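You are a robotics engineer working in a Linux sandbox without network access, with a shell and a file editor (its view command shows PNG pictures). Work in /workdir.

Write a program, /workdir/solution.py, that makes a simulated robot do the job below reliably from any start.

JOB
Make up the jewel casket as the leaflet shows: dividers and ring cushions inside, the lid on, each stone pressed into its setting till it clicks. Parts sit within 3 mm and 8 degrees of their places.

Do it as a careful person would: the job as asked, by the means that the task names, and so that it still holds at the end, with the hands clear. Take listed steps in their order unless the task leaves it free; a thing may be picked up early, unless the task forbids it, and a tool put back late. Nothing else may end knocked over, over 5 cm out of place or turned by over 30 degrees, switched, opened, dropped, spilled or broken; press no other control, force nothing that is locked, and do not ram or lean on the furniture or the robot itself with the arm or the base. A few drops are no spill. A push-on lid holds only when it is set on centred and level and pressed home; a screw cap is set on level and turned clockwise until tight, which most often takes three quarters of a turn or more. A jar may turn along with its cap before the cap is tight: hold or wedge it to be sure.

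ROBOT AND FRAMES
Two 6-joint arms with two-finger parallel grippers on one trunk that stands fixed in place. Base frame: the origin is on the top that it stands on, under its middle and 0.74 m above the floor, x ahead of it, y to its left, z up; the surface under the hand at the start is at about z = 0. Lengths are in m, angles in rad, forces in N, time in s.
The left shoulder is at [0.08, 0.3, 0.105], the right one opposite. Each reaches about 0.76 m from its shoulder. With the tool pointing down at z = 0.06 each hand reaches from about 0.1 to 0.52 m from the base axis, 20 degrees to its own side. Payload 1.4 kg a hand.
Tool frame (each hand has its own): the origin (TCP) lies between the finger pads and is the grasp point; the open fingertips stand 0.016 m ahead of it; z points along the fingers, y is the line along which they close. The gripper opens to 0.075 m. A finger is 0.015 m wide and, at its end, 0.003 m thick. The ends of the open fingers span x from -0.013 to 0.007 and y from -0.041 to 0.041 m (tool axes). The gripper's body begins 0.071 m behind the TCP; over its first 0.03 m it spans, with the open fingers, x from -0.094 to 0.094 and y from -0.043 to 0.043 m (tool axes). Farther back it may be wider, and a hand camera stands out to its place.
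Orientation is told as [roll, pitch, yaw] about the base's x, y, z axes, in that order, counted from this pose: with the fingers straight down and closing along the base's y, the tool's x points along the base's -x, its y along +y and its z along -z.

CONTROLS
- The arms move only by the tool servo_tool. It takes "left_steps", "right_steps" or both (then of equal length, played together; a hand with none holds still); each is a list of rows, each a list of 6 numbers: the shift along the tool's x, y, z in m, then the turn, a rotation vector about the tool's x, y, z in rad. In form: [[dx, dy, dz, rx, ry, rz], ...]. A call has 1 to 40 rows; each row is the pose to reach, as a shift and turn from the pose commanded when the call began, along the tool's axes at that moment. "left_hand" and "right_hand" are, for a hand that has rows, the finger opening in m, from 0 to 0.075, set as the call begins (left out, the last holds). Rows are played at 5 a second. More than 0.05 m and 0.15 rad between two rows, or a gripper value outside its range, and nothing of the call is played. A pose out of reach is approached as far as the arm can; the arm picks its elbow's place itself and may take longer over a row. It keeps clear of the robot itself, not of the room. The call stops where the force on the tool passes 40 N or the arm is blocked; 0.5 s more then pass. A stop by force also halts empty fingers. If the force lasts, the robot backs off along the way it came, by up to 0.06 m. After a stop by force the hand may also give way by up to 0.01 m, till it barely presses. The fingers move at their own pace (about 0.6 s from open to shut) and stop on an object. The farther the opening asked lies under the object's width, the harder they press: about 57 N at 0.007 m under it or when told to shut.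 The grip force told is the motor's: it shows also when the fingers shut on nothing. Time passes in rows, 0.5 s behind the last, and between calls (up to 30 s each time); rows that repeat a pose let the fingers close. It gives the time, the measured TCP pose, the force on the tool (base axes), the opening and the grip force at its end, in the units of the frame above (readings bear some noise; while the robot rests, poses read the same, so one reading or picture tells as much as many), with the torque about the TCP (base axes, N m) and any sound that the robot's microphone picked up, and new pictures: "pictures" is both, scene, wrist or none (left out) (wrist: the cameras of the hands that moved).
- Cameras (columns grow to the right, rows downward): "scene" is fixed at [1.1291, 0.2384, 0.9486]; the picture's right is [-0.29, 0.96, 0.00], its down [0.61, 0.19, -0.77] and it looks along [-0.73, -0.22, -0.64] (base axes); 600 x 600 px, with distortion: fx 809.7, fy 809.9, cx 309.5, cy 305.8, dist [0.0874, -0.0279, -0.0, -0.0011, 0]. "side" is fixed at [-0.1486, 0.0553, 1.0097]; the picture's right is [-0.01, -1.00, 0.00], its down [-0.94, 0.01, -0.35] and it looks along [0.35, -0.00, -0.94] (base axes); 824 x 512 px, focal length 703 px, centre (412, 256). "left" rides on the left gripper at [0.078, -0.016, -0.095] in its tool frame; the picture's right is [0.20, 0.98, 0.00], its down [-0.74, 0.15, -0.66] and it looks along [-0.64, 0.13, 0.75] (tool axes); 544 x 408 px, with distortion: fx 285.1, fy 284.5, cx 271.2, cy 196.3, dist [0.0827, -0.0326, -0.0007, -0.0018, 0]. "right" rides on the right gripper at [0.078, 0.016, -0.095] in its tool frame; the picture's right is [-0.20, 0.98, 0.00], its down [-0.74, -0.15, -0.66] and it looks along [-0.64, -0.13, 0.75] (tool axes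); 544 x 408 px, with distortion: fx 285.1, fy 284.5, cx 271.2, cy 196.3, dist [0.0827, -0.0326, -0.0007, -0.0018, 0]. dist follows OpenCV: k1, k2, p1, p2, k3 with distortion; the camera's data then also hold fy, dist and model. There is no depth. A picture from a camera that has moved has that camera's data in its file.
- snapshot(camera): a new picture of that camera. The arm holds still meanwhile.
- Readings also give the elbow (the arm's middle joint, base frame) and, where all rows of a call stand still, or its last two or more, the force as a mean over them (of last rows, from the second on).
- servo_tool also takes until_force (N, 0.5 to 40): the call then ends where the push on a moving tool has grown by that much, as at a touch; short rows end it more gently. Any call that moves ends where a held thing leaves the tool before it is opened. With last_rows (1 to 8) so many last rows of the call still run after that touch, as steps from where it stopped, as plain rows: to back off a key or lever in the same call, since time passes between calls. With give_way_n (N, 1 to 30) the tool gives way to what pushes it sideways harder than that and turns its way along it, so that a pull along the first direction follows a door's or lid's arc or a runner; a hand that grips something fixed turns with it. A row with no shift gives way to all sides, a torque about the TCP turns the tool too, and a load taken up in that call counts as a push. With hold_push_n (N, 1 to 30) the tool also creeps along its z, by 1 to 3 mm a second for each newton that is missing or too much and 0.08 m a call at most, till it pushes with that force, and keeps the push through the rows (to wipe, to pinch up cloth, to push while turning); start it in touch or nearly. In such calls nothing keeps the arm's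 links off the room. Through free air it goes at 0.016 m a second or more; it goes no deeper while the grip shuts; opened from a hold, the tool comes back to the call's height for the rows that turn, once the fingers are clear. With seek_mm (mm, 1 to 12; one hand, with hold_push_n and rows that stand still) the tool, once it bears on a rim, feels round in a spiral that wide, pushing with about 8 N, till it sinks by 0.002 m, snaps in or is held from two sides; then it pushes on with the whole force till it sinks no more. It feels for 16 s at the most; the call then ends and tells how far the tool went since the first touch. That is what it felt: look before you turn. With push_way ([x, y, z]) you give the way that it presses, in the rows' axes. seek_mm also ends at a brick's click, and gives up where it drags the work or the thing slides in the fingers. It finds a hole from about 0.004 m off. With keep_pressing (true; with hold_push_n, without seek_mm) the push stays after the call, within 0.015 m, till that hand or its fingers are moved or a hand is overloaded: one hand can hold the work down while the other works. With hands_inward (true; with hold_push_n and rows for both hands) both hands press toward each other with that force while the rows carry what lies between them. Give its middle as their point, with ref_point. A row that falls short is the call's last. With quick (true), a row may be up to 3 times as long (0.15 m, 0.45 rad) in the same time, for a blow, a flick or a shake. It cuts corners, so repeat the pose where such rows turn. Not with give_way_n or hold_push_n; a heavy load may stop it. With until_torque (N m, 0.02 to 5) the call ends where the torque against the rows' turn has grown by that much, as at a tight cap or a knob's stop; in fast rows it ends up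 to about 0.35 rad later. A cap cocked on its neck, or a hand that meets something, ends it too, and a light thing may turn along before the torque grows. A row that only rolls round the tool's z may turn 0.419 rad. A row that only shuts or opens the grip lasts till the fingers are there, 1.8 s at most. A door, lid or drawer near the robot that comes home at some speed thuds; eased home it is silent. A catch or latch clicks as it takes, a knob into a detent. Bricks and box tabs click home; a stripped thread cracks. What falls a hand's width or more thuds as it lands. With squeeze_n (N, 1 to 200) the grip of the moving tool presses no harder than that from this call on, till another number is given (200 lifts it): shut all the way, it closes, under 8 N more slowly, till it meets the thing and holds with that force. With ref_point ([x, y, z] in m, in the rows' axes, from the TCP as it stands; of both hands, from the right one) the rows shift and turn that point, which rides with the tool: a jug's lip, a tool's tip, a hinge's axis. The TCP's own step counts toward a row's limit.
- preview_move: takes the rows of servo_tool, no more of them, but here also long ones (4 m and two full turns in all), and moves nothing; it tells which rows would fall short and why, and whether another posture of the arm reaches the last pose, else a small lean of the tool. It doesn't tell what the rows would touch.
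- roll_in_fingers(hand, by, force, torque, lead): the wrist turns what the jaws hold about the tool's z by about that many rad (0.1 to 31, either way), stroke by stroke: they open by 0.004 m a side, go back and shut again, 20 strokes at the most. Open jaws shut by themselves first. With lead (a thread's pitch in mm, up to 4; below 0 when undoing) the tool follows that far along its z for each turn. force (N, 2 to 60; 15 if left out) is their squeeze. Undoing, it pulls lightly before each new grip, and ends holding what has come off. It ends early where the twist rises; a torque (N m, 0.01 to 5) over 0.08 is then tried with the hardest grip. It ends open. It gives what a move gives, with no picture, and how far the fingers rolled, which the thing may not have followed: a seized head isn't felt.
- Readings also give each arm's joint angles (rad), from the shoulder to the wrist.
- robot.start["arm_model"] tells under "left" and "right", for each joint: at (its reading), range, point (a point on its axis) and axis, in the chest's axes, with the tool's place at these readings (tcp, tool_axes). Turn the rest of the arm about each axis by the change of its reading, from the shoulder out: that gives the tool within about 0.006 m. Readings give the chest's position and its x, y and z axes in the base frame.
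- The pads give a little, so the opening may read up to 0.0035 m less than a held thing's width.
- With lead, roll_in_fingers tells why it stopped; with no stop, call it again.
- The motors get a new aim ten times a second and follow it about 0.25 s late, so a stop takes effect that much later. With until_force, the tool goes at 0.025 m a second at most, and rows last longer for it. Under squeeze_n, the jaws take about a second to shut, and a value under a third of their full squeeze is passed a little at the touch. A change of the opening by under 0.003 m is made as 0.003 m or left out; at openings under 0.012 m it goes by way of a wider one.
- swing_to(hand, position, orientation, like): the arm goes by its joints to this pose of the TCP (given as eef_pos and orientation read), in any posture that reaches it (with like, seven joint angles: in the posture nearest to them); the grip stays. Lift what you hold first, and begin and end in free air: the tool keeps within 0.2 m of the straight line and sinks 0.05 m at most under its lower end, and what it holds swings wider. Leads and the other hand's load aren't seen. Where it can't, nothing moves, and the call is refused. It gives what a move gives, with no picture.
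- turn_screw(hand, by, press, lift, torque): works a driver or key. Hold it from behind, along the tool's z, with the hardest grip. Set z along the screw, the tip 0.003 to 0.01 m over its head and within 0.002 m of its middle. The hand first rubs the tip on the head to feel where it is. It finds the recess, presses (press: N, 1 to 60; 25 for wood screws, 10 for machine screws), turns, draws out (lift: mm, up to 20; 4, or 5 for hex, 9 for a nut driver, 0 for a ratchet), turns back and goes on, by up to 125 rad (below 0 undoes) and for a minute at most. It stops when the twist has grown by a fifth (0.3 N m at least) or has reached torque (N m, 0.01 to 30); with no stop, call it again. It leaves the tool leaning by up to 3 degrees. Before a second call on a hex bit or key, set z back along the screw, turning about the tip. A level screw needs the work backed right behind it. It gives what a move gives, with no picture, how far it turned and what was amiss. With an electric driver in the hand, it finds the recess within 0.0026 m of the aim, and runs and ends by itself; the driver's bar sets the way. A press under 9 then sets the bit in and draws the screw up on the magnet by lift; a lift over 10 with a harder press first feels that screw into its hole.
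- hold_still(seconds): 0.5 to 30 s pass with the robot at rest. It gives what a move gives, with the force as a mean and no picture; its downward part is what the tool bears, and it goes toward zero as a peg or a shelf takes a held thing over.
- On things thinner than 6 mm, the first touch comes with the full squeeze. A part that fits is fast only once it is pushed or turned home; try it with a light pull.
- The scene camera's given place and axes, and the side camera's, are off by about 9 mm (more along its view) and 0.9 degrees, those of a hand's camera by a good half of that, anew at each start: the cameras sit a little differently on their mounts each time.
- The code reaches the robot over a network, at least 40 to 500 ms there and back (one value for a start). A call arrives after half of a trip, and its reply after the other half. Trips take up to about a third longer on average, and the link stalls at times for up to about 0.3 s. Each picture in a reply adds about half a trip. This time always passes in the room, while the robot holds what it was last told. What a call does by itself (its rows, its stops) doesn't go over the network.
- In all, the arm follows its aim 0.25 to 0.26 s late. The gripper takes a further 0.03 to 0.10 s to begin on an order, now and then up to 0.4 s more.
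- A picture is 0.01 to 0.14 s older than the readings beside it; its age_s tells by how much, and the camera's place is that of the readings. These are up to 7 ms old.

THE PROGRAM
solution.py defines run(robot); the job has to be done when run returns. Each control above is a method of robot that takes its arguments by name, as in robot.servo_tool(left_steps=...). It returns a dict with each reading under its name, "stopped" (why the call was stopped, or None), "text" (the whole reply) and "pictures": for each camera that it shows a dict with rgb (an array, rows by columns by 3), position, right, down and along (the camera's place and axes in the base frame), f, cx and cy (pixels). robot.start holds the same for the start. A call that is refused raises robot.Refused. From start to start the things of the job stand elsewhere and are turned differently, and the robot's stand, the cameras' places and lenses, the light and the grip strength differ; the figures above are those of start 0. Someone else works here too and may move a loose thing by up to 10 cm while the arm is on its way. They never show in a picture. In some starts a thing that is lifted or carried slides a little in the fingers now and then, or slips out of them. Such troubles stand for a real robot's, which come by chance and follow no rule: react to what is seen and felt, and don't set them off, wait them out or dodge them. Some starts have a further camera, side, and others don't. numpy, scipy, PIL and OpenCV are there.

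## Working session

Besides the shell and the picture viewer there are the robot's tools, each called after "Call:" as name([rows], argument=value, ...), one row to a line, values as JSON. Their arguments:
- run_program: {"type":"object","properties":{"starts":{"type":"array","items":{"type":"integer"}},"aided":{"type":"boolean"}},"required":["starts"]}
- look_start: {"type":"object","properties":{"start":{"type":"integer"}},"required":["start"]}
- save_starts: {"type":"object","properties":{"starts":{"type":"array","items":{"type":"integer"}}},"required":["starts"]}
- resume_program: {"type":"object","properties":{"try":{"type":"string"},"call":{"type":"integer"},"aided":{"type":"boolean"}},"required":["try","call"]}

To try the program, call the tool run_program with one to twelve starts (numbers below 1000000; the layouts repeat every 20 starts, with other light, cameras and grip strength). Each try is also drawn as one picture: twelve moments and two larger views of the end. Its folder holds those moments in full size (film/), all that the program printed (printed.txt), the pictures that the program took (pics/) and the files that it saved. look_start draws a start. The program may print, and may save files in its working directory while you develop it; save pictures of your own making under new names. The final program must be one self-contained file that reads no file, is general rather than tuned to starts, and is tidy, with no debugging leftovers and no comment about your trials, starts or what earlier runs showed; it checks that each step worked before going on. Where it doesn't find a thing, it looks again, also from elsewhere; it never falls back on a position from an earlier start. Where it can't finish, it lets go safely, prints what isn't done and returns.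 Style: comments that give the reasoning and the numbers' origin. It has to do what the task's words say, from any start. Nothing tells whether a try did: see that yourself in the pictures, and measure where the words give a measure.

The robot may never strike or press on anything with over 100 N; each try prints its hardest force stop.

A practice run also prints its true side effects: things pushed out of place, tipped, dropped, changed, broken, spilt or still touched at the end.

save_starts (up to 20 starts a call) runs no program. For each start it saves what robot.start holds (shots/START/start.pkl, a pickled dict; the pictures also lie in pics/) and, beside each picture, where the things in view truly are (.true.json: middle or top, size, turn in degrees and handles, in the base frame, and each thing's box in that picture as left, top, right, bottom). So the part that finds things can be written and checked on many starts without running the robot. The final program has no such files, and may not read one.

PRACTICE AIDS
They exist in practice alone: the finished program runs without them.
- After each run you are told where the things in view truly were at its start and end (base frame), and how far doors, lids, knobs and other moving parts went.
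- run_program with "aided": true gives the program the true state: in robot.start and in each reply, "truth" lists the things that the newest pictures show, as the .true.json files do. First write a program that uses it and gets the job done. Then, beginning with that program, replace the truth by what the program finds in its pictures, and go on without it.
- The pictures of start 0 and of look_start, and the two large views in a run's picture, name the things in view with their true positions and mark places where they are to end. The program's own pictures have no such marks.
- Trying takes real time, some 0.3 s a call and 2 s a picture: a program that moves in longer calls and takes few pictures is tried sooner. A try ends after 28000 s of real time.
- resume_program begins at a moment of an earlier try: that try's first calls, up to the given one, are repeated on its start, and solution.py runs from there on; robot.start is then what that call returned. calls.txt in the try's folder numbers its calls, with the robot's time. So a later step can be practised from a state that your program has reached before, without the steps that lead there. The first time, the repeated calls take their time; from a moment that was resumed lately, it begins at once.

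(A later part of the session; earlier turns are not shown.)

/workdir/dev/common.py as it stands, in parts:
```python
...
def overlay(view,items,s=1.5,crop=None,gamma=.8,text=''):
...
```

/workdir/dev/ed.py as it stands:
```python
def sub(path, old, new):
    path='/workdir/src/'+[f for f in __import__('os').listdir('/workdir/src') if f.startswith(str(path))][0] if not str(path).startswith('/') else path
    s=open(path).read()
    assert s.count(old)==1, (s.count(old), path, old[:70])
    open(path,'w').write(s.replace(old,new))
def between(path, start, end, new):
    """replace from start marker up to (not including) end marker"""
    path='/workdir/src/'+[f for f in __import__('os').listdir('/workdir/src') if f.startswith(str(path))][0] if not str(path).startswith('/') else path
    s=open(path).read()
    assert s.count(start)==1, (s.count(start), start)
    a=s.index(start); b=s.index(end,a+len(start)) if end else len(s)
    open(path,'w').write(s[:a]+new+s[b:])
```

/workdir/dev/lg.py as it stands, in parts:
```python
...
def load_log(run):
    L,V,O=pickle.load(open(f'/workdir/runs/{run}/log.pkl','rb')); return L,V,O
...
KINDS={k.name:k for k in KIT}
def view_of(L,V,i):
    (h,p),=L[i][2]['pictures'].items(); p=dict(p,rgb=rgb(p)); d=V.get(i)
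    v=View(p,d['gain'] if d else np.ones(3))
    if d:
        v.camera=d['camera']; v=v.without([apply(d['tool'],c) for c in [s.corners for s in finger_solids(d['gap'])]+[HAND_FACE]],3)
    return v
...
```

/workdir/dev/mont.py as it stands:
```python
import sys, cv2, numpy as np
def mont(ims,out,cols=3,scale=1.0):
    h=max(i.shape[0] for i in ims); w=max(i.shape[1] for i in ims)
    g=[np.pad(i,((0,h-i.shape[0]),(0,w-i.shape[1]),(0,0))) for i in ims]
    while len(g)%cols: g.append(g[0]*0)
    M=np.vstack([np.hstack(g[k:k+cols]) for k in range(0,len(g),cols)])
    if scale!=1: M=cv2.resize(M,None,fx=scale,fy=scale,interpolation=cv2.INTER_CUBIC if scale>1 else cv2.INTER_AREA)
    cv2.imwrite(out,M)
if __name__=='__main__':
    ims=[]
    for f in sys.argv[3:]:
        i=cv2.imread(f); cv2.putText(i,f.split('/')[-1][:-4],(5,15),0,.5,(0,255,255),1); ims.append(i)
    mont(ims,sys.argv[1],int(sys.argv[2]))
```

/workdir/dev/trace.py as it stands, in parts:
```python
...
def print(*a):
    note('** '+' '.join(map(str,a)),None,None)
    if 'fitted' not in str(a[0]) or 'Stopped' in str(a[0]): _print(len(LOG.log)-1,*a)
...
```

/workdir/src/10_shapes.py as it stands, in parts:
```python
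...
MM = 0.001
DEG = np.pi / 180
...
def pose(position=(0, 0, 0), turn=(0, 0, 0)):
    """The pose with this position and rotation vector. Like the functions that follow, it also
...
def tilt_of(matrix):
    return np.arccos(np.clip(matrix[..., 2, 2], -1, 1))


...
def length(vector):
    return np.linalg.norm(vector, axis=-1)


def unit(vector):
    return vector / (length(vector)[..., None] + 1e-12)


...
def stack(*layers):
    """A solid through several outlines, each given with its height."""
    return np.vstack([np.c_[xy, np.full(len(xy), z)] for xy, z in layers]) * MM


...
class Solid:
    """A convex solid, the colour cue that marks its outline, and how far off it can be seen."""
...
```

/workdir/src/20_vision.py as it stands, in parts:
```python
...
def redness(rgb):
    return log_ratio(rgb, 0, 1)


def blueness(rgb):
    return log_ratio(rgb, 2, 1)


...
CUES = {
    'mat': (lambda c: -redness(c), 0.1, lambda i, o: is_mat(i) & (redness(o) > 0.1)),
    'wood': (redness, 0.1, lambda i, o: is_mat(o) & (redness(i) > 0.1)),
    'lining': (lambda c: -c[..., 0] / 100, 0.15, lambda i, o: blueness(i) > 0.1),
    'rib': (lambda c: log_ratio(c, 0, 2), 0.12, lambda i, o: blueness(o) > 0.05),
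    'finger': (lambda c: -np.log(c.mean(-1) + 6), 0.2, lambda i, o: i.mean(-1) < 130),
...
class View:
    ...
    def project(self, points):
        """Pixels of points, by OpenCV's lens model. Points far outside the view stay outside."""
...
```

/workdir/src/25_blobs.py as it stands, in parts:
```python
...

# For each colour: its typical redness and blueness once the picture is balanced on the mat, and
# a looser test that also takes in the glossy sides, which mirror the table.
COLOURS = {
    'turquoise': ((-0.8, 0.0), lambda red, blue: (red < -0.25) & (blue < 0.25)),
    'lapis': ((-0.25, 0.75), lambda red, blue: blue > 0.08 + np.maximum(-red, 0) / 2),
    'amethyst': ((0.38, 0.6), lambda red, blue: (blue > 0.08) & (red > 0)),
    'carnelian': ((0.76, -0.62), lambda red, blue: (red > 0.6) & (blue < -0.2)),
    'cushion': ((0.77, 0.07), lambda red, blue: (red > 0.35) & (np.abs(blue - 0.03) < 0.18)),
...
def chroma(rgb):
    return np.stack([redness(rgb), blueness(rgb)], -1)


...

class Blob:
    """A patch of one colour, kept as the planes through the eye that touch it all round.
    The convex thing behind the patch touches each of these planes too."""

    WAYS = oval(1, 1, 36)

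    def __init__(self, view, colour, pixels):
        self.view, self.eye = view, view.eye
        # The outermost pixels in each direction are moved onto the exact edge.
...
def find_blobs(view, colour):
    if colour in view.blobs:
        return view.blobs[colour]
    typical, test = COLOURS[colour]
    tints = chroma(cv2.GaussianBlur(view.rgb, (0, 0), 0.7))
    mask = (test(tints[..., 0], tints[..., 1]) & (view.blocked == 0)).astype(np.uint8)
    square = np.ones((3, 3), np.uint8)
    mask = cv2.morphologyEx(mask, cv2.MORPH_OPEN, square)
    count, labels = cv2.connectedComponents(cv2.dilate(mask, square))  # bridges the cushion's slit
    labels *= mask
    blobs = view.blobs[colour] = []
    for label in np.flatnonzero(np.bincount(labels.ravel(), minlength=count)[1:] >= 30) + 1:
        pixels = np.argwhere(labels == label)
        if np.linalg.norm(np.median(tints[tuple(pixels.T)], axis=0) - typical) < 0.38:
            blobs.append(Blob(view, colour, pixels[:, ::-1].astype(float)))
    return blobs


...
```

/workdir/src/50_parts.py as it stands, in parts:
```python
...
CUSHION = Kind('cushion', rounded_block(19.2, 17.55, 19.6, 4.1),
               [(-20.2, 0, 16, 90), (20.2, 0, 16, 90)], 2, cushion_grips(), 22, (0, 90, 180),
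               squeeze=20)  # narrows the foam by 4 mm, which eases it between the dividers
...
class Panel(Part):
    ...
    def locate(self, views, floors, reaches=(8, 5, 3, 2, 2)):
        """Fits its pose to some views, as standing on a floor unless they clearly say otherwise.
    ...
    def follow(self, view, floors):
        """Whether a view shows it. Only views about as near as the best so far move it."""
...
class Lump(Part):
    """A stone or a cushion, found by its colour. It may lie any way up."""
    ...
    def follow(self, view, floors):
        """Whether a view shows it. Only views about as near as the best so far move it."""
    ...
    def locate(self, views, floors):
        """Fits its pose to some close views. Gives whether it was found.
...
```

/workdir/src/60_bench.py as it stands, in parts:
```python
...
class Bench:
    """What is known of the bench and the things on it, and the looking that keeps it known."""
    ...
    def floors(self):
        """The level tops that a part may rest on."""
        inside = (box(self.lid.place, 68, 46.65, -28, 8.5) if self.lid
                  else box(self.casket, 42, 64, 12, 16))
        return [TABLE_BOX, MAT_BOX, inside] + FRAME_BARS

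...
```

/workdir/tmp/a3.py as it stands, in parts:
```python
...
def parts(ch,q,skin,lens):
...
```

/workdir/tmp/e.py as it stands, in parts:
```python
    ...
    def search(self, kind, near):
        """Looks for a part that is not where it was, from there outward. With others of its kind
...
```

Call:
run_program(starts=[20,22,24,26,27,30,31,32,35,38,39], aided=true)

```text
start 20: the program ran to its end; ended at 176 s after 92 calls; force stops 0; side effects: none; picture: runs/018_start20/film.png
truly, at the start (base frame, m): long divider middle [0.18, 0.202, 0.023], turned -90.0 degrees; short divider middle [0.275, 0.137, 0.023], turned 0.0 degrees; short divider middle [0.275, 0.192, 0.023], turned 0.0 degrees; ring cushion middle [0.319, 0.34, 0.01], turned 5.0 degrees; ring cushion middle [0.373, 0.263, 0.022], turned 162.0 degrees; casket lid middle [0.317, -0.148, 0.027], turned 165.0 degrees; round turquoise stone middle [0.171, -0.193, 0.019], turned -165.0 degrees; round turquoise stone middle [0.12, 0.004, 0.007], turned -2.0 degrees; round turquoise stone middle [0.334, 0.015, 0.019], turned -134.0 degrees; round turquoise stone middle [0.39, -0.327, 0.007], turned 124.0 degrees; oval carnelian stone middle [0.116, -0.094, 0.007], turned 39.0 degrees; oval carnelian stone middle [0.164, -0.317, 0.007], turned 158.0 degrees; square lapis stone middle [0.252, -0.278, 0.019], turned -131.0 degrees; square lapis stone middle [0.357, -0.276, 0.019], turned -128.0 degrees; round amethyst stone middle [0.431, -0.275, 0.008], turned -115.0 degrees; casket leaflet middle [0.511, 0.033, 0.133], turned -90.0 degrees
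truly, at the end (base frame, m): long divider middle [0.18, 0.202, 0.023], turned -90.0 degrees; short divider middle [0.275, 0.137, 0.023], turned 0.0 degrees; short divider middle [0.275, 0.192, 0.023], turned 0.0 degrees; ring cushion middle [0.319, 0.34, 0.01], turned 5.0 degrees; ring cushion middle [0.373, 0.263, 0.022], turned 162.0 degrees; casket lid middle [0.317, -0.148, 0.027], turned 165.0 degrees; round turquoise stone middle [0.171, -0.193, 0.019], turned -165.0 degrees; round turquoise stone middle [0.12, 0.004, 0.007], turned -2.0 degrees; round turquoise stone middle [0.334, 0.015, 0.019], turned -134.0 degrees; round turquoise stone middle [0.39, -0.327, 0.007], turned 124.0 degrees; oval carnelian stone middle [0.116, -0.094, 0.007], turned 39.0 degrees; oval carnelian stone middle [0.164, -0.317, 0.007], turned 158.0 degrees; square lapis stone middle [0.252, -0.278, 0.019], turned -131.0 degrees; square lapis stone middle [0.357, -0.276, 0.019], turned -128.0 degrees; round amethyst stone middle [0.431, -0.275, 0.008], turned -115.0 degrees; casket body middle [0.265, 0.002, 0.029], turned -90.0 degrees
missing [] extra []
calls 93 pics 25 cpu 23

start 22: the program ran to its end; ended at 248 s after 120 calls; force stops 0; side effects: none; picture: runs/018_start22/film.png
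truly, at the start (base frame, m): long divider middle [0.23, 0.202, 0.023], turned -90.0 degrees; short divider middle [0.325, 0.137, 0.023], turned 0.0 degrees; short divider middle [0.325, 0.192, 0.023], turned 0.0 degrees; ring cushion middle [0.45, 0.314, 0.018], turned 87.0 degrees; ring cushion middle [0.266, 0.325, 0.018], turned 162.0 degrees; casket lid middle [0.377, -0.173, 0.027], turned -90.0 degrees; round turquoise stone middle [0.193, -0.241, 0.019], turned -16.0 degrees; round turquoise stone middle [0.146, -0.176, 0.007], turned -80.0 degrees; round turquoise stone middle [0.342, 0.094, 0.019], turned 124.0 degrees; round turquoise stone middle [0.388, -0.069, 0.019], turned -176.0 degrees; oval carnelian stone middle [0.22, -0.049, 0.019], turned 149.0 degrees; oval carnelian stone middle [0.25, -0.335, 0.007], turned 60.0 degrees; square lapis stone middle [0.308, -0.147, 0.019], turned 89.0 degrees; square lapis stone middle [0.405, -0.283, 0.019], turned -161.0 degrees; round amethyst stone middle [0.49, -0.281, 0.007], turned 177.0 degrees; casket body middle [0.315, 0.002, 0.029], turned -90.0 degrees
truly, at the end (base frame, m): long divider middle [0.23, 0.202, 0.023], turned -90.0 degrees; short divider middle [0.325, 0.137, 0.023], turned 0.0 degrees; short divider middle [0.325, 0.192, 0.023], turned 0.0 degrees; ring cushion middle [0.45, 0.314, 0.018], turned 87.0 degrees; ring cushion middle [0.266, 0.325, 0.018], turned 162.0 degrees; casket lid middle [0.377, -0.173, 0.027], turned -90.0 degrees; round turquoise stone middle [0.193, -0.241, 0.019], turned -16.0 degrees; round turquoise stone middle [0.146, -0.176, 0.007], turned -80.0 degrees; round turquoise stone middle [0.342, 0.094, 0.019], turned 124.0 degrees; round turquoise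 stone middle [0.388, -0.069, 0.019], turned -176.0 degrees; oval carnelian stone middle [0.22, -0.049, 0.019], turned 149.0 degrees; oval carnelian stone middle [0.25, -0.335, 0.007], turned 60.0 degrees; square lapis stone middle [0.308, -0.147, 0.019], turned 89.0 degrees; square lapis stone middle [0.405, -0.283, 0.019], turned -161.0 degrees; round amethyst stone middle [0.49, -0.281, 0.007], turned 177.0 degrees; casket body middle [0.315, 0.002, 0.029], turned -90.0 degrees
missing [] extra []
calls 121 pics 29 cpu 36

start 24: the program ran to its end; ended at 231 s after 118 calls; force stops 0; side effects: none; picture: runs/018_start24/film.png
truly, at the start (base frame, m): long divider middle [0.23, 0.202, 0.023], turned -90.0 degrees; short divider middle [0.325, 0.137, 0.023], turned 0.0 degrees; short divider middle [0.325, 0.192, 0.023], turned 0.0 degrees; ring cushion middle [0.395, 0.253, 0.022], turned 27.0 degrees; ring cushion middle [0.176, 0.27, 0.018], turned -106.0 degrees; casket lid middle [0.377, -0.173, 0.027], turned -90.0 degrees; round turquoise stone middle [0.146, -0.203, 0.007], turned -80.0 degrees; round turquoise stone middle [0.234, -0.025, 0.019], turned 53.0 degrees; round turquoise stone middle [0.266, -0.132, 0.019], turned -113.0 degrees; round turquoise stone middle [0.259, -0.324, 0.007], turned 69.0 degrees; oval carnelian stone middle [0.2, 0.053, 0.019], turned 51.0 degrees; oval carnelian stone middle [0.396, -0.327, 0.007], turned -69.0 degrees; square lapis stone middle [0.301, -0.324, 0.007], turned 124.0 degrees; square lapis stone middle [0.348, -0.337, 0.007], turned 5.0 degrees; round amethyst stone middle [0.445, -0.315, 0.007], turned -147.0 degrees; casket body middle [0.315, 0.002, 0.029], turned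 -90.0 degrees
truly, at the end (base frame, m): long divider middle [0.23, 0.202, 0.023], turned -90.0 degrees; short divider middle [0.325, 0.137, 0.023], turned 0.0 degrees; short divider middle [0.325, 0.192, 0.023], turned 0.0 degrees; ring cushion middle [0.395, 0.253, 0.022], turned 27.0 degrees; ring cushion middle [0.176, 0.27, 0.018], turned -106.0 degrees; casket lid middle [0.377, -0.173, 0.027], turned -90.0 degrees; round turquoise stone middle [0.146, -0.203, 0.007], turned -80.0 degrees; round turquoise stone middle [0.234, -0.025, 0.019], turned 53.0 degrees; round turquoise stone middle [0.266, -0.132, 0.019], turned -113.0 degrees; round turquoise stone middle [0.259, -0.324, 0.007], turned 69.0 degrees; oval carnelian stone middle [0.2, 0.053, 0.019], turned 51.0 degrees; oval carnelian stone middle [0.396, -0.327, 0.007], turned -69.0 degrees; square lapis stone middle [0.301, -0.324, 0.007], turned 124.0 degrees; square lapis stone middle [0.348, -0.337, 0.007], turned 5.0 degrees; round amethyst stone middle [0.445, -0.315, 0.007], turned -147.0 degrees; casket body middle [0.315, 0.002, 0.029], turned -90.0 degrees
missing [] extra []
calls 119 pics 30 cpu 32

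start 26: the program ran to its end; ended at 191 s after 85 calls; force stops 0; side effects: none; picture: runs/018_start26/film.png
truly, at the start (base frame, m): long divider middle [0.23, 0.202, 0.023], turned -90.0 degrees; short divider middle [0.325, 0.137, 0.023], turned 0.0 degrees; short divider middle [0.325, 0.192, 0.023], turned 0.0 degrees; ring cushion middle [0.287, 0.299, 0.022], turned 76.0 degrees; ring cushion middle [0.377, 0.3, 0.022], turned -102.0 degrees; casket lid middle [0.377, -0.173, 0.027], turned -90.0 degrees; round turquoise stone middle [0.149, 0.218, 0.007], turned 20.0 degrees; round turquoise stone middle [0.163, -0.253, 0.007], turned -24.0 degrees; round turquoise stone middle [0.39, 0.046, 0.019], turned 7.0 degrees; round turquoise stone middle [0.393, -0.323, 0.007], turned 61.0 degrees; oval carnelian stone middle [0.178, -0.091, 0.007], turned -61.0 degrees; oval carnelian stone middle [0.343, -0.331, 0.007], turned 52.0 degrees; square lapis stone middle [0.28, -0.123, 0.019], turned -90.0 degrees; square lapis stone middle [0.412, -0.272, 0.019], turned -129.0 degrees; round amethyst stone middle [0.326, -0.294, 0.019], turned -108.0 degrees; casket leaflet middle [0.555, 0.042, 0.133], turned -91.0 degrees
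truly, at the end (base frame, m): long divider middle [0.23, 0.202, 0.023], turned -90.0 degrees; short divider middle [0.325, 0.137, 0.023], turned 0.0 degrees; short divider middle [0.325, 0.192, 0.023], turned 0.0 degrees; ring cushion middle [0.287, 0.299, 0.022], turned 76.0 degrees; ring cushion middle [0.377, 0.3, 0.022], turned -102.0 degrees; casket lid middle [0.377, -0.173, 0.027], turned -90.0 degrees; round turquoise stone middle [0.149, 0.218, 0.007], turned 20.0 degrees; round turquoise stone middle [0.163, -0.253, 0.007], turned -24.0 degrees; round turquoise stone middle [0.39, 0.046, 0.019], turned 7.0 degrees; round turquoise stone middle [0.393, -0.323, 0.007], turned 61.0 degrees; oval carnelian stone middle [0.178, -0.091, 0.007], turned -61.0 degrees; oval carnelian stone middle [0.343, -0.331, 0.007], turned 52.0 degrees; square lapis stone middle [0.28, -0.123, 0.019], turned -90.0 degrees; square lapis stone middle [0.412, -0.272, 0.019], turned -129.0 degrees; round amethyst stone middle [0.326, -0.294, 0.019], turned -108.0 degrees; casket body middle [0.315, 0.002, 0.029], turned -90.0 degrees
missing [] extra []
calls 86 pics 23 cpu 26

start 27: the program ran to its end; ended at 259 s after 136 calls; force stops 0; side effects: none; picture: runs/018_start27/film.png
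truly, at the start (base frame, m): long divider middle [0.23, 0.002, 0.023], turned -90.0 degrees; short divider middle [0.325, -0.063, 0.023], turned 0.0 degrees; short divider middle [0.325, -0.008, 0.023], turned 0.0 degrees; ring cushion middle [0.176, 0.091, 0.018], turned 71.0 degrees; ring cushion middle [0.415, 0.139, 0.014], turned 151.0 degrees; casket lid middle [0.331, -0.373, 0.027], turned -135.0 degrees; round turquoise stone middle [0.197, -0.424, 0.019], turned -22.0 degrees; round turquoise stone middle [0.218, -0.202, 0.019], turned -174.0 degrees; round turquoise stone middle [0.373, -0.48, 0.019], turned -130.0 degrees; round turquoise stone middle [0.365, -0.544, 0.007], turned -2.0 degrees; oval carnelian stone middle [0.165, -0.197, 0.007], turned -100.0 degrees; oval carnelian stone middle [0.437, -0.533, 0.007], turned 90.0 degrees; square lapis stone middle [0.369, -0.032, 0.019], turned 96.0 degrees; square lapis stone middle [0.265, -0.526, 0.007], turned 50.0 degrees; round amethyst stone middle [0.336, -0.48, 0.019], turned -113.0 degrees; casket body middle [0.315, -0.198, 0.029], turned -90.0 degrees
truly, at the end (base frame, m): long divider middle [0.23, 0.002, 0.023], turned -90.0 degrees; short divider middle [0.325, -0.063, 0.023], turned 0.0 degrees; short divider middle [0.325, -0.008, 0.023], turned 0.0 degrees; ring cushion middle [0.176, 0.091, 0.018], turned 71.0 degrees; ring cushion middle [0.415, 0.139, 0.014], turned 151.0 degrees; casket lid middle [0.331, -0.373, 0.027], turned -135.0 degrees; round turquoise stone middle [0.197, -0.424, 0.019], turned -22.0 degrees; round turquoise stone middle [0.218, -0.202, 0.019], turned -174.0 degrees; round turquoise stone middle [0.373, -0.48, 0.019], turned -130.0 degrees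; round turquoise stone middle [0.365, -0.544, 0.007], turned -2.0 degrees; oval carnelian stone middle [0.165, -0.197, 0.007], turned -100.0 degrees; oval carnelian stone middle [0.437, -0.533, 0.007], turned 90.0 degrees; square lapis stone middle [0.369, -0.032, 0.019], turned 96.0 degrees; square lapis stone middle [0.265, -0.526, 0.007], turned 50.0 degrees; round amethyst stone middle [0.336, -0.48, 0.019], turned -113.0 degrees; casket body middle [0.315, -0.198, 0.029], turned -90.0 degrees
missing [] extra []
calls 137 pics 34 cpu 33

start 30: the program ran to its end; ended at 255 s after 121 calls; force stops 0; side effects: none; picture: runs/018_start30/film.png
truly, at the start (base frame, m): long divider middle [0.23, 0.102, 0.023], turned -90.0 degrees; short divider middle [0.325, 0.037, 0.023], turned 0.0 degrees; short divider middle [0.325, 0.092, 0.023], turned 0.0 degrees; ring cushion middle [0.372, 0.206, 0.022], turned 174.0 degrees; ring cushion middle [0.452, 0.149, 0.018], turned -12.0 degrees; casket lid middle [0.377, -0.273, 0.027], turned -90.0 degrees; round turquoise stone middle [0.228, 0.001, 0.019], turned 140.0 degrees; round turquoise stone middle [0.147, -0.268, 0.007], turned 180.0 degrees; round turquoise stone middle [0.287, -0.427, 0.007], turned -132.0 degrees; round turquoise stone middle [0.329, -0.447, 0.007], turned 180.0 degrees; oval carnelian stone middle [0.168, -0.185, 0.007], turned 48.0 degrees; oval carnelian stone middle [0.41, -0.434, 0.007], turned -143.0 degrees; square lapis stone middle [0.389, 0.011, 0.019], turned 85.0 degrees; square lapis stone middle [0.284, -0.194, 0.019], turned -135.0 degrees; round amethyst stone middle [0.468, -0.388, 0.008], turned 161.0 degrees; casket body middle [0.315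, -0.098, 0.029], turned -90.0 degrees
truly, at the end (base frame, m): long divider middle [0.23, 0.102, 0.023], turned -90.0 degrees; short divider middle [0.325, 0.037, 0.023], turned 0.0 degrees; short divider middle [0.325, 0.092, 0.023], turned 0.0 degrees; ring cushion middle [0.372, 0.206, 0.022], turned 174.0 degrees; ring cushion middle [0.452, 0.149, 0.018], turned -12.0 degrees; casket lid middle [0.377, -0.273, 0.027], turned -90.0 degrees; round turquoise stone middle [0.228, 0.001, 0.019], turned 140.0 degrees; round turquoise stone middle [0.147, -0.268, 0.007], turned 180.0 degrees; round turquoise stone middle [0.287, -0.427, 0.007], turned -132.0 degrees; round turquoise stone middle [0.329, -0.447, 0.007], turned 180.0 degrees; oval carnelian stone middle [0.168, -0.185, 0.007], turned 48.0 degrees; oval carnelian stone middle [0.41, -0.434, 0.007], turned -143.0 degrees; square lapis stone middle [0.389, 0.011, 0.019], turned 85.0 degrees; square lapis stone middle [0.284, -0.194, 0.019], turned -135.0 degrees; round amethyst stone middle [0.468, -0.388, 0.008], turned 161.0 degrees; casket body middle [0.315, -0.098, 0.029], turned -90.0 degrees
missing [] extra []
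calls 122 pics 29 cpu 29

start 31: the program ran to its end; ended at 185 s after 89 calls; force stops 0; side effects: none; picture: runs/018_start31/film.png
truly, at the start (base frame, m): long divider middle [0.23, 0.002, 0.023], turned -90.0 degrees; short divider middle [0.325, -0.063, 0.023], turned 0.0 degrees; short divider middle [0.325, -0.008, 0.023], turned 0.0 degrees; ring cushion middle [0.2, 0.111, 0.022], turned -91.0 degrees; ring cushion middle [0.402, 0.104, 0.022], turned -32.0 degrees; casket lid middle [0.38, -0.36, 0.027], turned 85.0 degrees; round turquoise stone middle [0.236, -0.373, 0.019], turned -41.0 degrees; round turquoise stone middle [0.181, -0.209, 0.007], turned -13.0 degrees; round turquoise stone middle [0.398, -0.524, 0.007], turned 120.0 degrees; round turquoise stone middle [0.231, -0.505, 0.019], turned -17.0 degrees; oval carnelian stone middle [0.177, -0.133, 0.007], turned -90.0 degrees; oval carnelian stone middle [0.301, -0.433, 0.019], turned -14.0 degrees; square lapis stone middle [0.262, -0.432, 0.019], turned 162.0 degrees; square lapis stone middle [0.301, -0.32, 0.019], turned -89.0 degrees; round amethyst stone middle [0.42, -0.47, 0.019], turned 53.0 degrees
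truly, at the end (base frame, m): long divider middle [0.23, 0.002, 0.023], turned -90.0 degrees; short divider middle [0.325, -0.063, 0.023], turned 0.0 degrees; short divider middle [0.325, -0.008, 0.023], turned 0.0 degrees; ring cushion middle [0.2, 0.111, 0.022], turned -91.0 degrees; ring cushion middle [0.402, 0.104, 0.022], turned -32.0 degrees; casket lid middle [0.38, -0.36, 0.027], turned 85.0 degrees; round turquoise stone middle [0.236, -0.373, 0.019], turned -41.0 degrees; round turquoise stone middle [0.181, -0.209, 0.007], turned -13.0 degrees; round turquoise stone middle [0.398, -0.524, 0.007], turned 120.0 degrees; round turquoise stone middle [0.231, -0.505, 0.019], turned -17.0 degrees; oval carnelian stone middle [0.177, -0.133, 0.007], turned -90.0 degrees; oval carnelian stone middle [0.301, -0.433, 0.019], turned -14.0 degrees; square lapis stone middle [0.262, -0.432, 0.019], turned 162.0 degrees; square lapis stone middle [0.301, -0.32, 0.019], turned -89.0 degrees; round amethyst stone middle [0.42, -0.47, 0.019], turned 53.0 degrees; casket body middle [0.315, -0.198, 0.029], turned -90.0 degrees
missing [] extra []
calls 90 pics 24 cpu 23

start 32: the program ran to its end; ended at 206 s after 103 calls; force stops 0; side effects: none; picture: runs/018_start32/film.png
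truly, at the start (base frame, m): long divider middle [0.23, 0.202, 0.023], turned -90.0 degrees; short divider middle [0.325, 0.137, 0.023], turned 0.0 degrees; short divider middle [0.325, 0.192, 0.023], turned 0.0 degrees; ring cushion middle [0.411, 0.336, 0.016], turned 56.0 degrees; ring cushion middle [0.302, 0.284, 0.022], turned -46.0 degrees; casket lid middle [0.377, -0.173, 0.027], turned -90.0 degrees; round turquoise stone middle [0.144, -0.224, 0.007], turned -4.0 degrees; round turquoise stone middle [0.158, -0.141, 0.007], turned -16.0 degrees; round turquoise stone middle [0.379, -0.285, 0.019], turned -91.0 degrees; oval carnelian stone middle [0.16, -0.003, 0.007], turned -66.0 degrees; oval carnelian stone middle [0.39, -0.318, 0.012], turned 93.0 degrees; square lapis stone middle [0.308, -0.189, 0.019], turned 41.0 degrees; casket body middle [0.315, 0.002, 0.029], turned -90.0 degrees; casket board middle [0.315, 0.002, 0.011], turned -90.0 degrees; casket leaflet middle [0.574, -0.006, 0.133], turned -88.0 degrees; nail brush middle [0.462, 0.7, 0.177], turned -90.0 degrees
truly, at the end (base frame, m): long divider middle [0.23, 0.202, 0.023], turned -90.0 degrees; short divider middle [0.325, 0.137, 0.023], turned 0.0 degrees; short divider middle [0.325, 0.192, 0.023], turned 0.0 degrees; ring cushion middle [0.411, 0.336, 0.016], turned 56.0 degrees; ring cushion middle [0.302, 0.284, 0.022], turned -46.0 degrees; casket lid middle [0.377, -0.173, 0.027], turned -90.0 degrees; round turquoise stone middle [0.379, -0.285, 0.019], turned -91.0 degrees; round turquoise stone middle [0.309, -0.096, 0.019], turned 104.0 degrees; oval carnelian stone middle [0.16, -0.003, 0.007], turned -66.0 degrees; oval carnelian stone middle [0.39, -0.318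, 0.012], turned 93.0 degrees; square lapis stone middle [0.217, -0.336, 0.007], turned -176.0 degrees; square lapis stone middle [0.308, -0.189, 0.019], turned 41.0 degrees; round amethyst stone middle [0.285, -0.334, 0.007], turned 90.0 degrees; casket body middle [0.315, 0.002, 0.029], turned -90.0 degrees; casket board middle [0.315, 0.002, 0.011], turned -90.0 degrees; casket leaflet middle [0.574, -0.006, 0.133], turned -88.0 degrees
missing [] extra []
calls 104 pics 26 cpu 28

start 35: the program ran to its end; ended at 278 s after 137 calls; force stops 0; side effects: none; picture: runs/018_start35/film.png
truly, at the start (base frame, m): long divider middle [0.23, 0.202, 0.023], turned -90.0 degrees; short divider middle [0.325, 0.137, 0.023], turned 0.0 degrees; short divider middle [0.325, 0.192, 0.023], turned 0.0 degrees; ring cushion middle [0.264, 0.33, 0.016], turned 12.0 degrees; ring cushion middle [0.41, 0.321, 0.018], turned -171.0 degrees; casket lid middle [0.377, -0.173, 0.027], turned -90.0 degrees; round turquoise stone middle [0.175, -0.102, 0.007], turned 17.0 degrees; round turquoise stone middle [0.164, -0.23, 0.007], turned -30.0 degrees; round turquoise stone middle [0.208, -0.284, 0.019], turned 27.0 degrees; round turquoise stone middle [0.405, -0.306, 0.019], turned -134.0 degrees; oval carnelian stone middle [0.15, -0.085, 0.007], turned 120.0 degrees; oval carnelian stone middle [0.358, -0.34, 0.007], turned -28.0 degrees; square lapis stone middle [0.314, -0.298, 0.019], turned -5.0 degrees; square lapis stone middle [0.208, -0.333, 0.007], turned 51.0 degrees; round amethyst stone middle [0.261, -0.175, 0.019], turned -87.0 degrees; casket body middle [0.315, 0.002, 0.029], turned -90.0 degrees
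truly, at the end (base frame, m): long divider middle [0.23, 0.202, 0.023], turned -90.0 degrees; short divider middle [0.325, 0.137, 0.023], turned 0.0 degrees; short divider middle [0.325, 0.192, 0.023], turned 0.0 degrees; ring cushion middle [0.318, 0.399, 0.01], turned 13.0 degrees; ring cushion middle [0.41, 0.321, 0.018], turned -171.0 degrees; casket lid middle [0.377, -0.173, 0.027], turned -90.0 degrees; round turquoise stone middle [0.175, -0.102, 0.007], turned 17.0 degrees; round turquoise stone middle [0.164, -0.23, 0.007], turned -30.0 degrees; round turquoise stone middle [0.208, -0.284, 0.019], turned 27.0 degrees; round turquoise stone middle [0.405, -0.306, 0.019], turned -134.0 degrees; oval carnelian stone middle [0.15, -0.085, 0.007], turned 120.0 degrees; oval carnelian stone middle [0.358, -0.34, 0.007], turned -28.0 degrees; square lapis stone middle [0.314, -0.298, 0.019], turned -5.0 degrees; square lapis stone middle [0.208, -0.333, 0.007], turned 51.0 degrees; round amethyst stone middle [0.261, -0.175, 0.019], turned -87.0 degrees; casket body middle [0.315, 0.002, 0.029], turned -90.0 degrees
missing [] extra []
calls 138 pics 32 cpu 39

start 38: the program ran to its end; ended at 179 s after 99 calls; force stops 0; side effects: none; picture: runs/018_start38/film.png
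truly, at the start (base frame, m): long divider middle [0.23, 0.202, 0.023], turned -90.0 degrees; short divider middle [0.325, 0.137, 0.023], turned 0.0 degrees; short divider middle [0.325, 0.192, 0.023], turned 0.0 degrees; ring cushion middle [0.387, 0.336, 0.016], turned 132.0 degrees; ring cushion middle [0.3, 0.277, 0.022], turned -54.0 degrees; casket lid middle [0.377, -0.173, 0.027], turned -90.0 degrees; round turquoise stone middle [0.221, 0.031, 0.019], turned 86.0 degrees; round turquoise stone middle [0.197, -0.185, 0.019], turned 178.0 degrees; round turquoise stone middle [0.284, -0.213, 0.019], turned 170.0 degrees; round turquoise stone middle [0.411, -0.325, 0.007], turned 155.0 degrees; oval carnelian stone middle [0.179, 0.01, 0.007], turned -94.0 degrees; oval carnelian stone middle [0.269, -0.264, 0.019], turned 11.0 degrees; square lapis stone middle [0.26, -0.102, 0.019], turned 77.0 degrees; square lapis stone middle [0.359, -0.265, 0.019], turned 149.0 degrees; round amethyst stone middle [0.338, -0.331, 0.007], turned 26.0 degrees; casket body middle [0.315, 0.002, 0.029], turned -90.0 degrees
truly, at the end (base frame, m): long divider middle [0.23, 0.202, 0.023], turned -90.0 degrees; short divider middle [0.325, 0.137, 0.023], turned 0.0 degrees; short divider middle [0.325, 0.192, 0.023], turned 0.0 degrees; ring cushion middle [0.387, 0.336, 0.016], turned 132.0 degrees; ring cushion middle [0.3, 0.277, 0.022], turned -54.0 degrees; casket lid middle [0.377, -0.173, 0.027], turned -90.0 degrees; round turquoise stone middle [0.221, 0.031, 0.019], turned 86.0 degrees; round turquoise stone middle [0.197, -0.185, 0.019], turned 178.0 degrees; round turquoise stone middle [0.284, -0.213, 0.019], turned 170.0 degrees; round turquoise stone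 middle [0.411, -0.325, 0.007], turned 155.0 degrees; oval carnelian stone middle [0.179, 0.01, 0.007], turned -94.0 degrees; oval carnelian stone middle [0.269, -0.264, 0.019], turned 11.0 degrees; square lapis stone middle [0.26, -0.102, 0.019], turned 77.0 degrees; square lapis stone middle [0.359, -0.265, 0.019], turned 149.0 degrees; round amethyst stone middle [0.338, -0.331, 0.007], turned 26.0 degrees; casket body middle [0.315, 0.002, 0.029], turned -90.0 degrees
missing [] extra []
calls 100 pics 26 cpu 25

start 39: the program ran to its end; ended at 230 s after 109 calls; force stops 0; side effects: none; picture: runs/018_start39/film.png
truly, at the start (base frame, m): long divider middle [0.18, 0.252, 0.023], turned -90.0 degrees; short divider middle [0.275, 0.187, 0.023], turned 0.0 degrees; short divider middle [0.275, 0.242, 0.023], turned 0.0 degrees; ring cushion middle [0.277, 0.389, 0.01], turned 102.0 degrees; ring cushion middle [0.384, 0.335, 0.022], turned 110.0 degrees; casket lid middle [0.327, -0.123, 0.027], turned -90.0 degrees; round turquoise stone middle [0.154, -0.024, 0.019], turned 75.0 degrees; round turquoise stone middle [0.127, -0.076, 0.007], turned 89.0 degrees; round turquoise stone middle [0.252, -0.275, 0.007], turned 29.0 degrees; round turquoise stone middle [0.27, -0.227, 0.019], turned 26.0 degrees; oval carnelian stone middle [0.105, 0.177, 0.007], turned -177.0 degrees; oval carnelian stone middle [0.225, 0.158, 0.019], turned -4.0 degrees; square lapis stone middle [0.259, -0.105, 0.019], turned -177.0 degrees; square lapis stone middle [0.343, -0.282, 0.007], turned 175.0 degrees; round amethyst stone middle [0.309, -0.273, 0.007], turned -13.0 degrees; casket body middle [0.265, 0.052, 0.029], turned -90.0 degrees
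truly, at the end (base frame, m): long divider middle [0.18, 0.252, 0.023], turned -90.0 degrees; short divider middle [0.275, 0.187, 0.023], turned 0.0 degrees; short divider middle [0.275, 0.242, 0.023], turned 0.0 degrees; ring cushion middle [0.277, 0.389, 0.01], turned 102.0 degrees; ring cushion middle [0.384, 0.335, 0.022], turned 110.0 degrees; casket lid middle [0.327, -0.123, 0.027], turned -90.0 degrees; round turquoise stone middle [0.154, -0.024, 0.019], turned 75.0 degrees; round turquoise stone middle [0.127, -0.076, 0.007], turned 89.0 degrees; round turquoise stone middle [0.252, -0.275, 0.007], turned 29.0 degrees; round turquoise stone middle [0.27, -0.227, 0.019], turned 26.0 degrees; oval carnelian stone middle [0.105, 0.177, 0.007], turned -177.0 degrees; oval carnelian stone middle [0.225, 0.158, 0.019], turned -4.0 degrees; square lapis stone middle [0.259, -0.105, 0.019], turned -177.0 degrees; square lapis stone middle [0.343, -0.282, 0.007], turned 175.0 degrees; round amethyst stone middle [0.309, -0.273, 0.007], turned -13.0 degrees; casket body middle [0.265, 0.052, 0.029], turned -90.0 degrees
missing [] extra []
calls 110 pics 26 cpu 33
```

```bash
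cd /workdir
cat > dev/loc.py <<'E'
from lg import *
import re
def cases(pattern):
    for f in sorted(glob.glob(f'/workdir/runs/{pattern}*/trace.txt')):
        run=f.split('/')[3]; L,V,O=load_log(run); cur=None; out=[]
        for l in open(f):
            i=int(l.split()[0])
            if l[5:].startswith('take'):
                kind=l.split('kind=')[1].split(' at')[0]; at=np.array([float(x) for x in re.search(r'at=\[(.*?)\]',l).group(1).split()])*MM
                cur=dict(run=run,kind=KINDS[kind],at=at,start=i,idx=[]) if not KINDS[kind].marks else None
                if cur: out.append(cur)
            elif cur and ('  closed' in l or '**' in l or '  result' in l): cur=None
            elif cur and ' track ' in l and i in V and i not in cur['idx']: cur['idx'].append(i)
        for c in out:
            if not c['idx']: continue
            T=[t for i in c['idx'] for t in L[i][2].get('truth',[]) if c['kind'].name in t['name']]
            if not T: continue
            t=min(T,key=lambda t:length(t['centre']-O-c['at']))
            if length(t['centre']-O-c['at'])>.02: continue
            c.update(true=np.array(t['centre'])-O,tilt=t['tilt'],yaw=t['yaw'],views=[view_of(L,V,i) for i in c['idx'][:4]])
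            B=Bench.__new__(Bench); B.casket=V[c['idx'][0]]['casket']; B.lid=None; B.parts=[]; B.clips=[]; B.leaflet=None; B.furniture=lambda:[]
            for n,p,h,se in V[c['idx'][0]]['parts']:
                q=(Panel if KINDS[n].marks else Lump)(KINDS[n],p); q.seat=se
                if n=='lid' and se is not None: B.lid=q
                if not(q.kind is c['kind'] and length(q.middle-c['at'])<.012): B.parts.append(q)
            c['part']=Lump(c['kind'],pose(c['at']-c['kind'].middle)); B.parts.append(c['part']); c['bench']=B
            yield c
def crop(c,k,size=34,scale=3,draw=True):
    v=c['views'][k]; px=v.project(c['true']).astype(int); s=size if c['kind'] is not CUSHION else size*2
    x0,y0=np.clip(px-s,0,(544-2*s,408-2*s)); 
    return overlay(v,[([Solid(c['kind'].corners,'')],c['part'].place)] if draw else [],scale*size/s,(x0,y0,x0+2*s,y0+2*s),text='%s:%d'%(c['run'][9:],c['idx'][k]))
if __name__=='__main__':
    import common; notes=[]
    common.note=lambda *a,**k: notes.append(k)
    for g in (Lump.locate.__globals__,): g['note']=common.note
    n=bad=0
    for pat in sys.argv[1:]:
      for c in cases(pat):
        p,B=c['part'],c['bench']; res=[]; wrong=False
        for k in range(len(c['views'])):
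            notes.clear(); p.follow(c['views'][k],B.floors()) if k==0 else None
            ok=B.locate(p,c['views'][:k+1][-3:]); t=tilt_of(p.place)/DEG; e=(p.middle-c['true'])*1e3
            m=notes[-1] if notes else {}
            res.append('%s%3.0f %s'%('' if ok else 'NO',t,' '.join('%s'%v for kk,v in m.items() if kk not in('kind','tilt'))))
            if k>=1 and (not ok or abs(t-c['tilt'])>(8 if c['tilt']<60 else 15) or length(e[:2])>3): wrong=True
        n+=1; bad+=wrong
        if wrong or (c['tilt']>4 and 'ALL' in os.environ): print('X' if wrong else ' ',c['run'][1:3]+'/'+c['run'][9:],c['idx'][0],c['kind'].name[:4],'T%d'%c['tilt'],'|'.join(res),np.round(e).astype(int))
    print(n,'cases',bad,'bad')
E
ALL=1 python3 dev/loc.py 018 | sed 's/, /,/g'
```

```text
  18/20 47 amet T90  91 [36] 51 19| 88 [36,36] 127 51| 88 [36,36,36] 161 56 [-1  0  0]Traceback (most recent call last):
  File "/workdir/dev/loc.py", line 38, in <module>
    for c in cases(pat):
             ~~~~~^^^^^
  File "/workdir/dev/loc.py", line 7, in cases
    i=int(l.split()[0])
ValueError: invalid literal for int() with base 10: 'right_eef_pos:'
```

```bash
cd /workdir; sed -i 's/^            i=int(l.split()\[0\])/            if not l.split() or not l.split()[0].isdigit(): continue\n            i=int(l.split()[0])/' dev/loc.py; grep -h -B1 -A1 "^right_eef" runs/018*/trace.txt | cut -c1-330 | head -8; ALL=1 python3 dev/loc.py 018 | sed 's/, /,/g'
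```

```text
  61   short text=row 2 (row 2: joint 4 at its end (1 is at the shoulder); short by 0.011 m and 0.017 rad)
right_eef_pos: [0.2183, -0.3999, 0.1628]

--
  61   short text=row 6 (row 6: the arm would meet the other arm; short by 0.004 m and 0.105 rad)
right_eef_pos: [0.2241, -0.3978, 0.1629]
right_ori
  62   short text=row 8 (row 8: the arm would meet the other arm; short by 0.007 m and 0.052 rad)
  18/20 47 amet T90  91 [36] 51 19| 88 [36,36] 127 51| 88 [36,36,36] 161 56 [-1  0  0]
X 18/22 39 cush T41  36 [24] 124 74|NO 36 [30,33] 414 347|NO 36 [30,33,24] 706 414 [ -2 -16   0]
  18/22 72 turq T90  87 [36] 67 14| 87 [36,36] 117 22| 87 [36,36,36] 202 26 [0 0 1]
  18/24 45 cush T30  29 [28] 132 49| 26 [29,35] 247 114| 27 [29,35,36] 323 156 [ 0  0 -1]
  18/24 61 carn T90  81 [34] 51 25| 78 [34,36] 228 77| 82 [34,36,27] 312 107 [-2  0  1]
  18/24 77 lapi T180 174 [36] 49 12|172 [36,36] 104 45|177 [36,36,35] 157 19 [0 1 0]
  18/26 40 carn T90  96 [36] 38 25| 84 [36,28] 148 44| 88 [36,28,32] 264 67 [0 0 0]
  18/27 60 turq T90  83 [36] 69 19| 86 [36,36] 123 51| 86 [36,36,36] 194 57 [-1  1  0]
X 18/27 76 cush T35 NO  0 [18] 230 118|NO  0 [18,32] 428 248|NO  0  [  0 -13  -8]
  18/27 93 cush T15  18 [35] 185 36| 18 [35,32] 245 44| 19 [35,32,33] 554 237 [-2 -2  0]
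  18/30 42 turq T90  85 [36] 88 15| 85 [36,36] 129 28| 88 [36,36,36] 195 38 [-1  1  0]
  18/30 57 amet T136 130 [36] 64 19|130 [36,36] 116 26|132 [36,36,36] 202 37 [-1  0  0]
  18/31 46 carn T90  92 [34] 72 23| 83 [34,27] 194 55| 86 [34,27,36] 328 85 [0 0 0]
  18/32 41 cush T21  31 [21] 106 61| 22 [27,36] 327 98| 22 [27,36,36] 591 118 [-1  0  0]
X 18/32 58 carn T44   0 [36] 38 41|135 [36,33] 75 40| 41 [36,33,28] 228 67 [0 0 1]
  18/35 39 carn T90  89 [36] 44 24| 84 [36,36] 135 33| 89 [36,36,32] 223 71 [0 2 0]
  18/35 72 carn T90  89 [36] 72 18| 91 [36,36] 156 29| 89 [36,36,36] 221 68 [1 1 0]
X 18/35 90 cush T31   0 [9] 36 74|NO  0 |NO  0  [-16  -5  -8]
  18/38 39 carn T90  89 [36] 60 26| 82 [36,32] 138 69| 89 [36,32,36] 203 81 [-1  0  0]
  18/38 58 cush T15  15 [30] 108 35| 15 [36,33] 193 56| 16 [36,33,33] 324 82 [ 0 -1  0]
  18/39 43 turq T90  96 [36] 41 32| 98 [36,36] 78 45| 94 [36,36,27] 160 54 [-1  0  0]
  18/39 63 turq T132 129 [36] 78 18|131 [36,36] 148 24|131 [36,36,26] 170 27 [0 0 0]
44 cases 4 bad
```

```bash
cd /workdir; grep -l "other arm" runs/01[368]*/trace.txt; cat > tmp/b1.py <<'E'
import sys; sys.path.insert(0,'/workdir/dev')
from loc import *
ims=[]
for pat,st in (('018_start22',39),('018_start27',76),('018_start35',90),('018_start24',45)):
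    for c in cases(pat):
        if c['idx'][0]==st:
            for k,v in enumerate(c['views'][:3]):
                t=chroma(cv2.GaussianBlur(v.rgb,(0,0),.7)); m=COLOURS['cushion'][1](t[...,0],t[...,1])
                e=m&~(cv2.erode(m.astype(np.uint8),np.ones((3,3)))>0); v.rgb[e]=(0,255,0)
                ims.append(crop(c,k,40,3,False))
mont(ims,'/workdir/tmp/m.png',6)
E
python3 tmp/b1.py
```

```text
runs/018_start26/trace.txt
runs/018_start30/trace.txt
```

View /workdir/tmp/m.png

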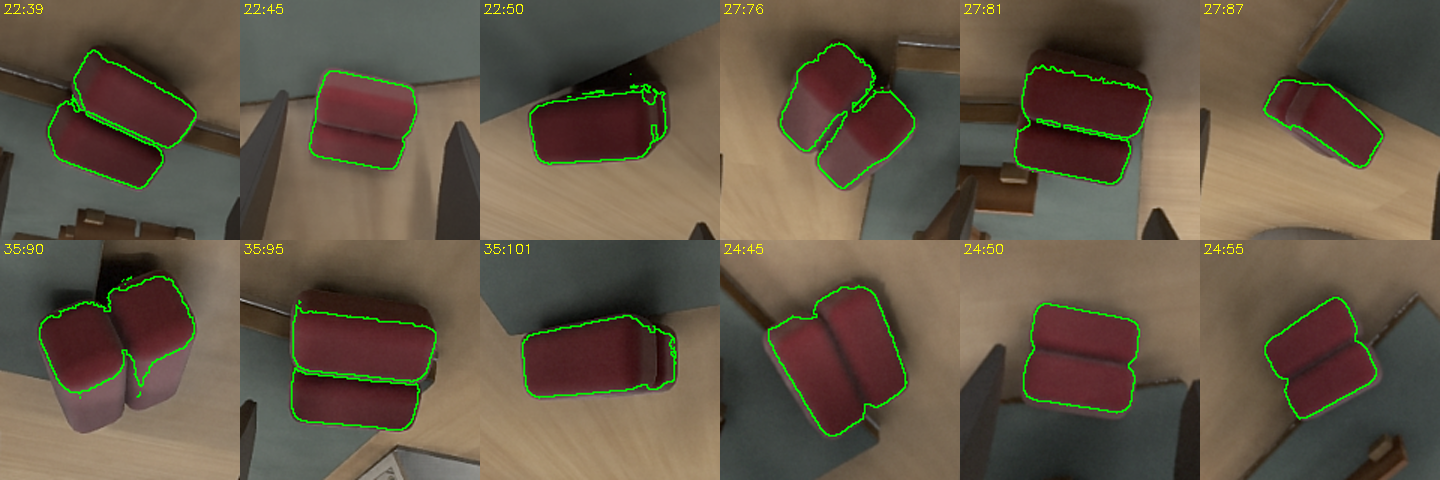

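```bash
cd /workdir; cat > tmp/e.py <<'E'
import sys; sys.path.insert(0,'/workdir/dev')
from ed import *
between(25,"# For each colour: its typical","class Blob:",'''# For each colour: its typical redness and blueness once the picture is balanced on the mat, the
# mix of the two that sets it off best from both mat and table, and a loose test that also takes in
# the sides that mirror the table or are pale with sheen.
COLOURS = {
    'turquoise': ((-0.8, 0.0), (-1, 0), lambda red, blue: (red < -0.25) & (blue < 0.25)),
    'lapis': ((-0.25, 0.75), (-1, 3), lambda red, blue: blue > 0.08 + np.maximum(-red, 0) / 2),
    'amethyst': ((0.38, 0.6), (2, 3), lambda red, blue: (blue > 0.08) & (red > 0)),
    'carnelian': ((0.76, -0.62), (5, -4), lambda red, blue: (red > 0.6) & (blue < -0.2)),
    'cushion': ((0.7, 0.05), (1, 1),
                lambda red, blue: (red + blue > 0.17) & (red > 0.12) & (np.abs(blue + 0.06) < 0.32)),
}


def chroma(rgb):
    return np.stack([redness(rgb), blueness(rgb)], -1)


def colour_cue(mix):
    return lambda c: chroma(c) @ unit(np.array(mix)), 0.08, lambda inner, outer: True


CUES.update({name: colour_cue(mix) for name, (_, mix, _) in COLOURS.items()})


''')
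sub(25,"typical, test = COLOURS[colour]","typical, _, test = COLOURS[colour]")
E
python3 tmp/e.py; sed -i "s/COLOURS\['cushion'\]\[1\]/COLOURS['cushion'][2]/" tmp/b1.py; head -8 dev/common.py | cut -c1-200; python3 tmp/b1.py; ALL=1 python3 dev/loc.py 018 | sed 's/, /,/g' | grep -v "carn\|turq\|amet\|lapi"
```

```text
import sys,glob,pickle,os
sys.path.insert(0,'/workdir/dev')
for _f in sorted(glob.glob('/workdir/src/[0-9]*.py')): exec(compile(open(_f).read(),_f,'exec'),globals())
from mont import mont
VERBOSE=0
def note(tag,arm,target,**k):
    if VERBOSE: print(tag,k)
np.set_printoptions(suppress=True,linewidth=200,precision=3)
X 18/22 39 cush T41  36 [25] 140 71|NO 36 [31,34] 445 377|NO 36 [31,34,28] 828 462 [ -2 -15   0]
  18/24 45 cush T30  30 [27] 90 39| 30 [36,35] 204 67| 30 [36,35,31] 298 94 [ 1  0 -1]
X 18/27 76 cush T35 NO  0 [18] 229 115|NO  0 [18,32] 411 231|NO  0  [  0 -12  -8]
  18/27 93 cush T15  16 [35] 173 32| 15 [35,36] 243 43| 15 [35,36,34] 399 73 [-1 -1  0]
  18/32 41 cush T21  18 [30] 111 36| 20 [36,35] 345 48| 20 [36,35,34] 595 63 [-1  0  0]
X 18/35 90 cush T31 NO  0 | 24 [31] 158 98|NO 24 [19,31,23] 1020 713 [  5 -28   0]
  18/38 58 cush T15  15 [29] 101 29| 15 [35,36] 174 37| 14 [35,36,36] 311 50 [ 0 -1  0]
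44 cases 4 bad
```

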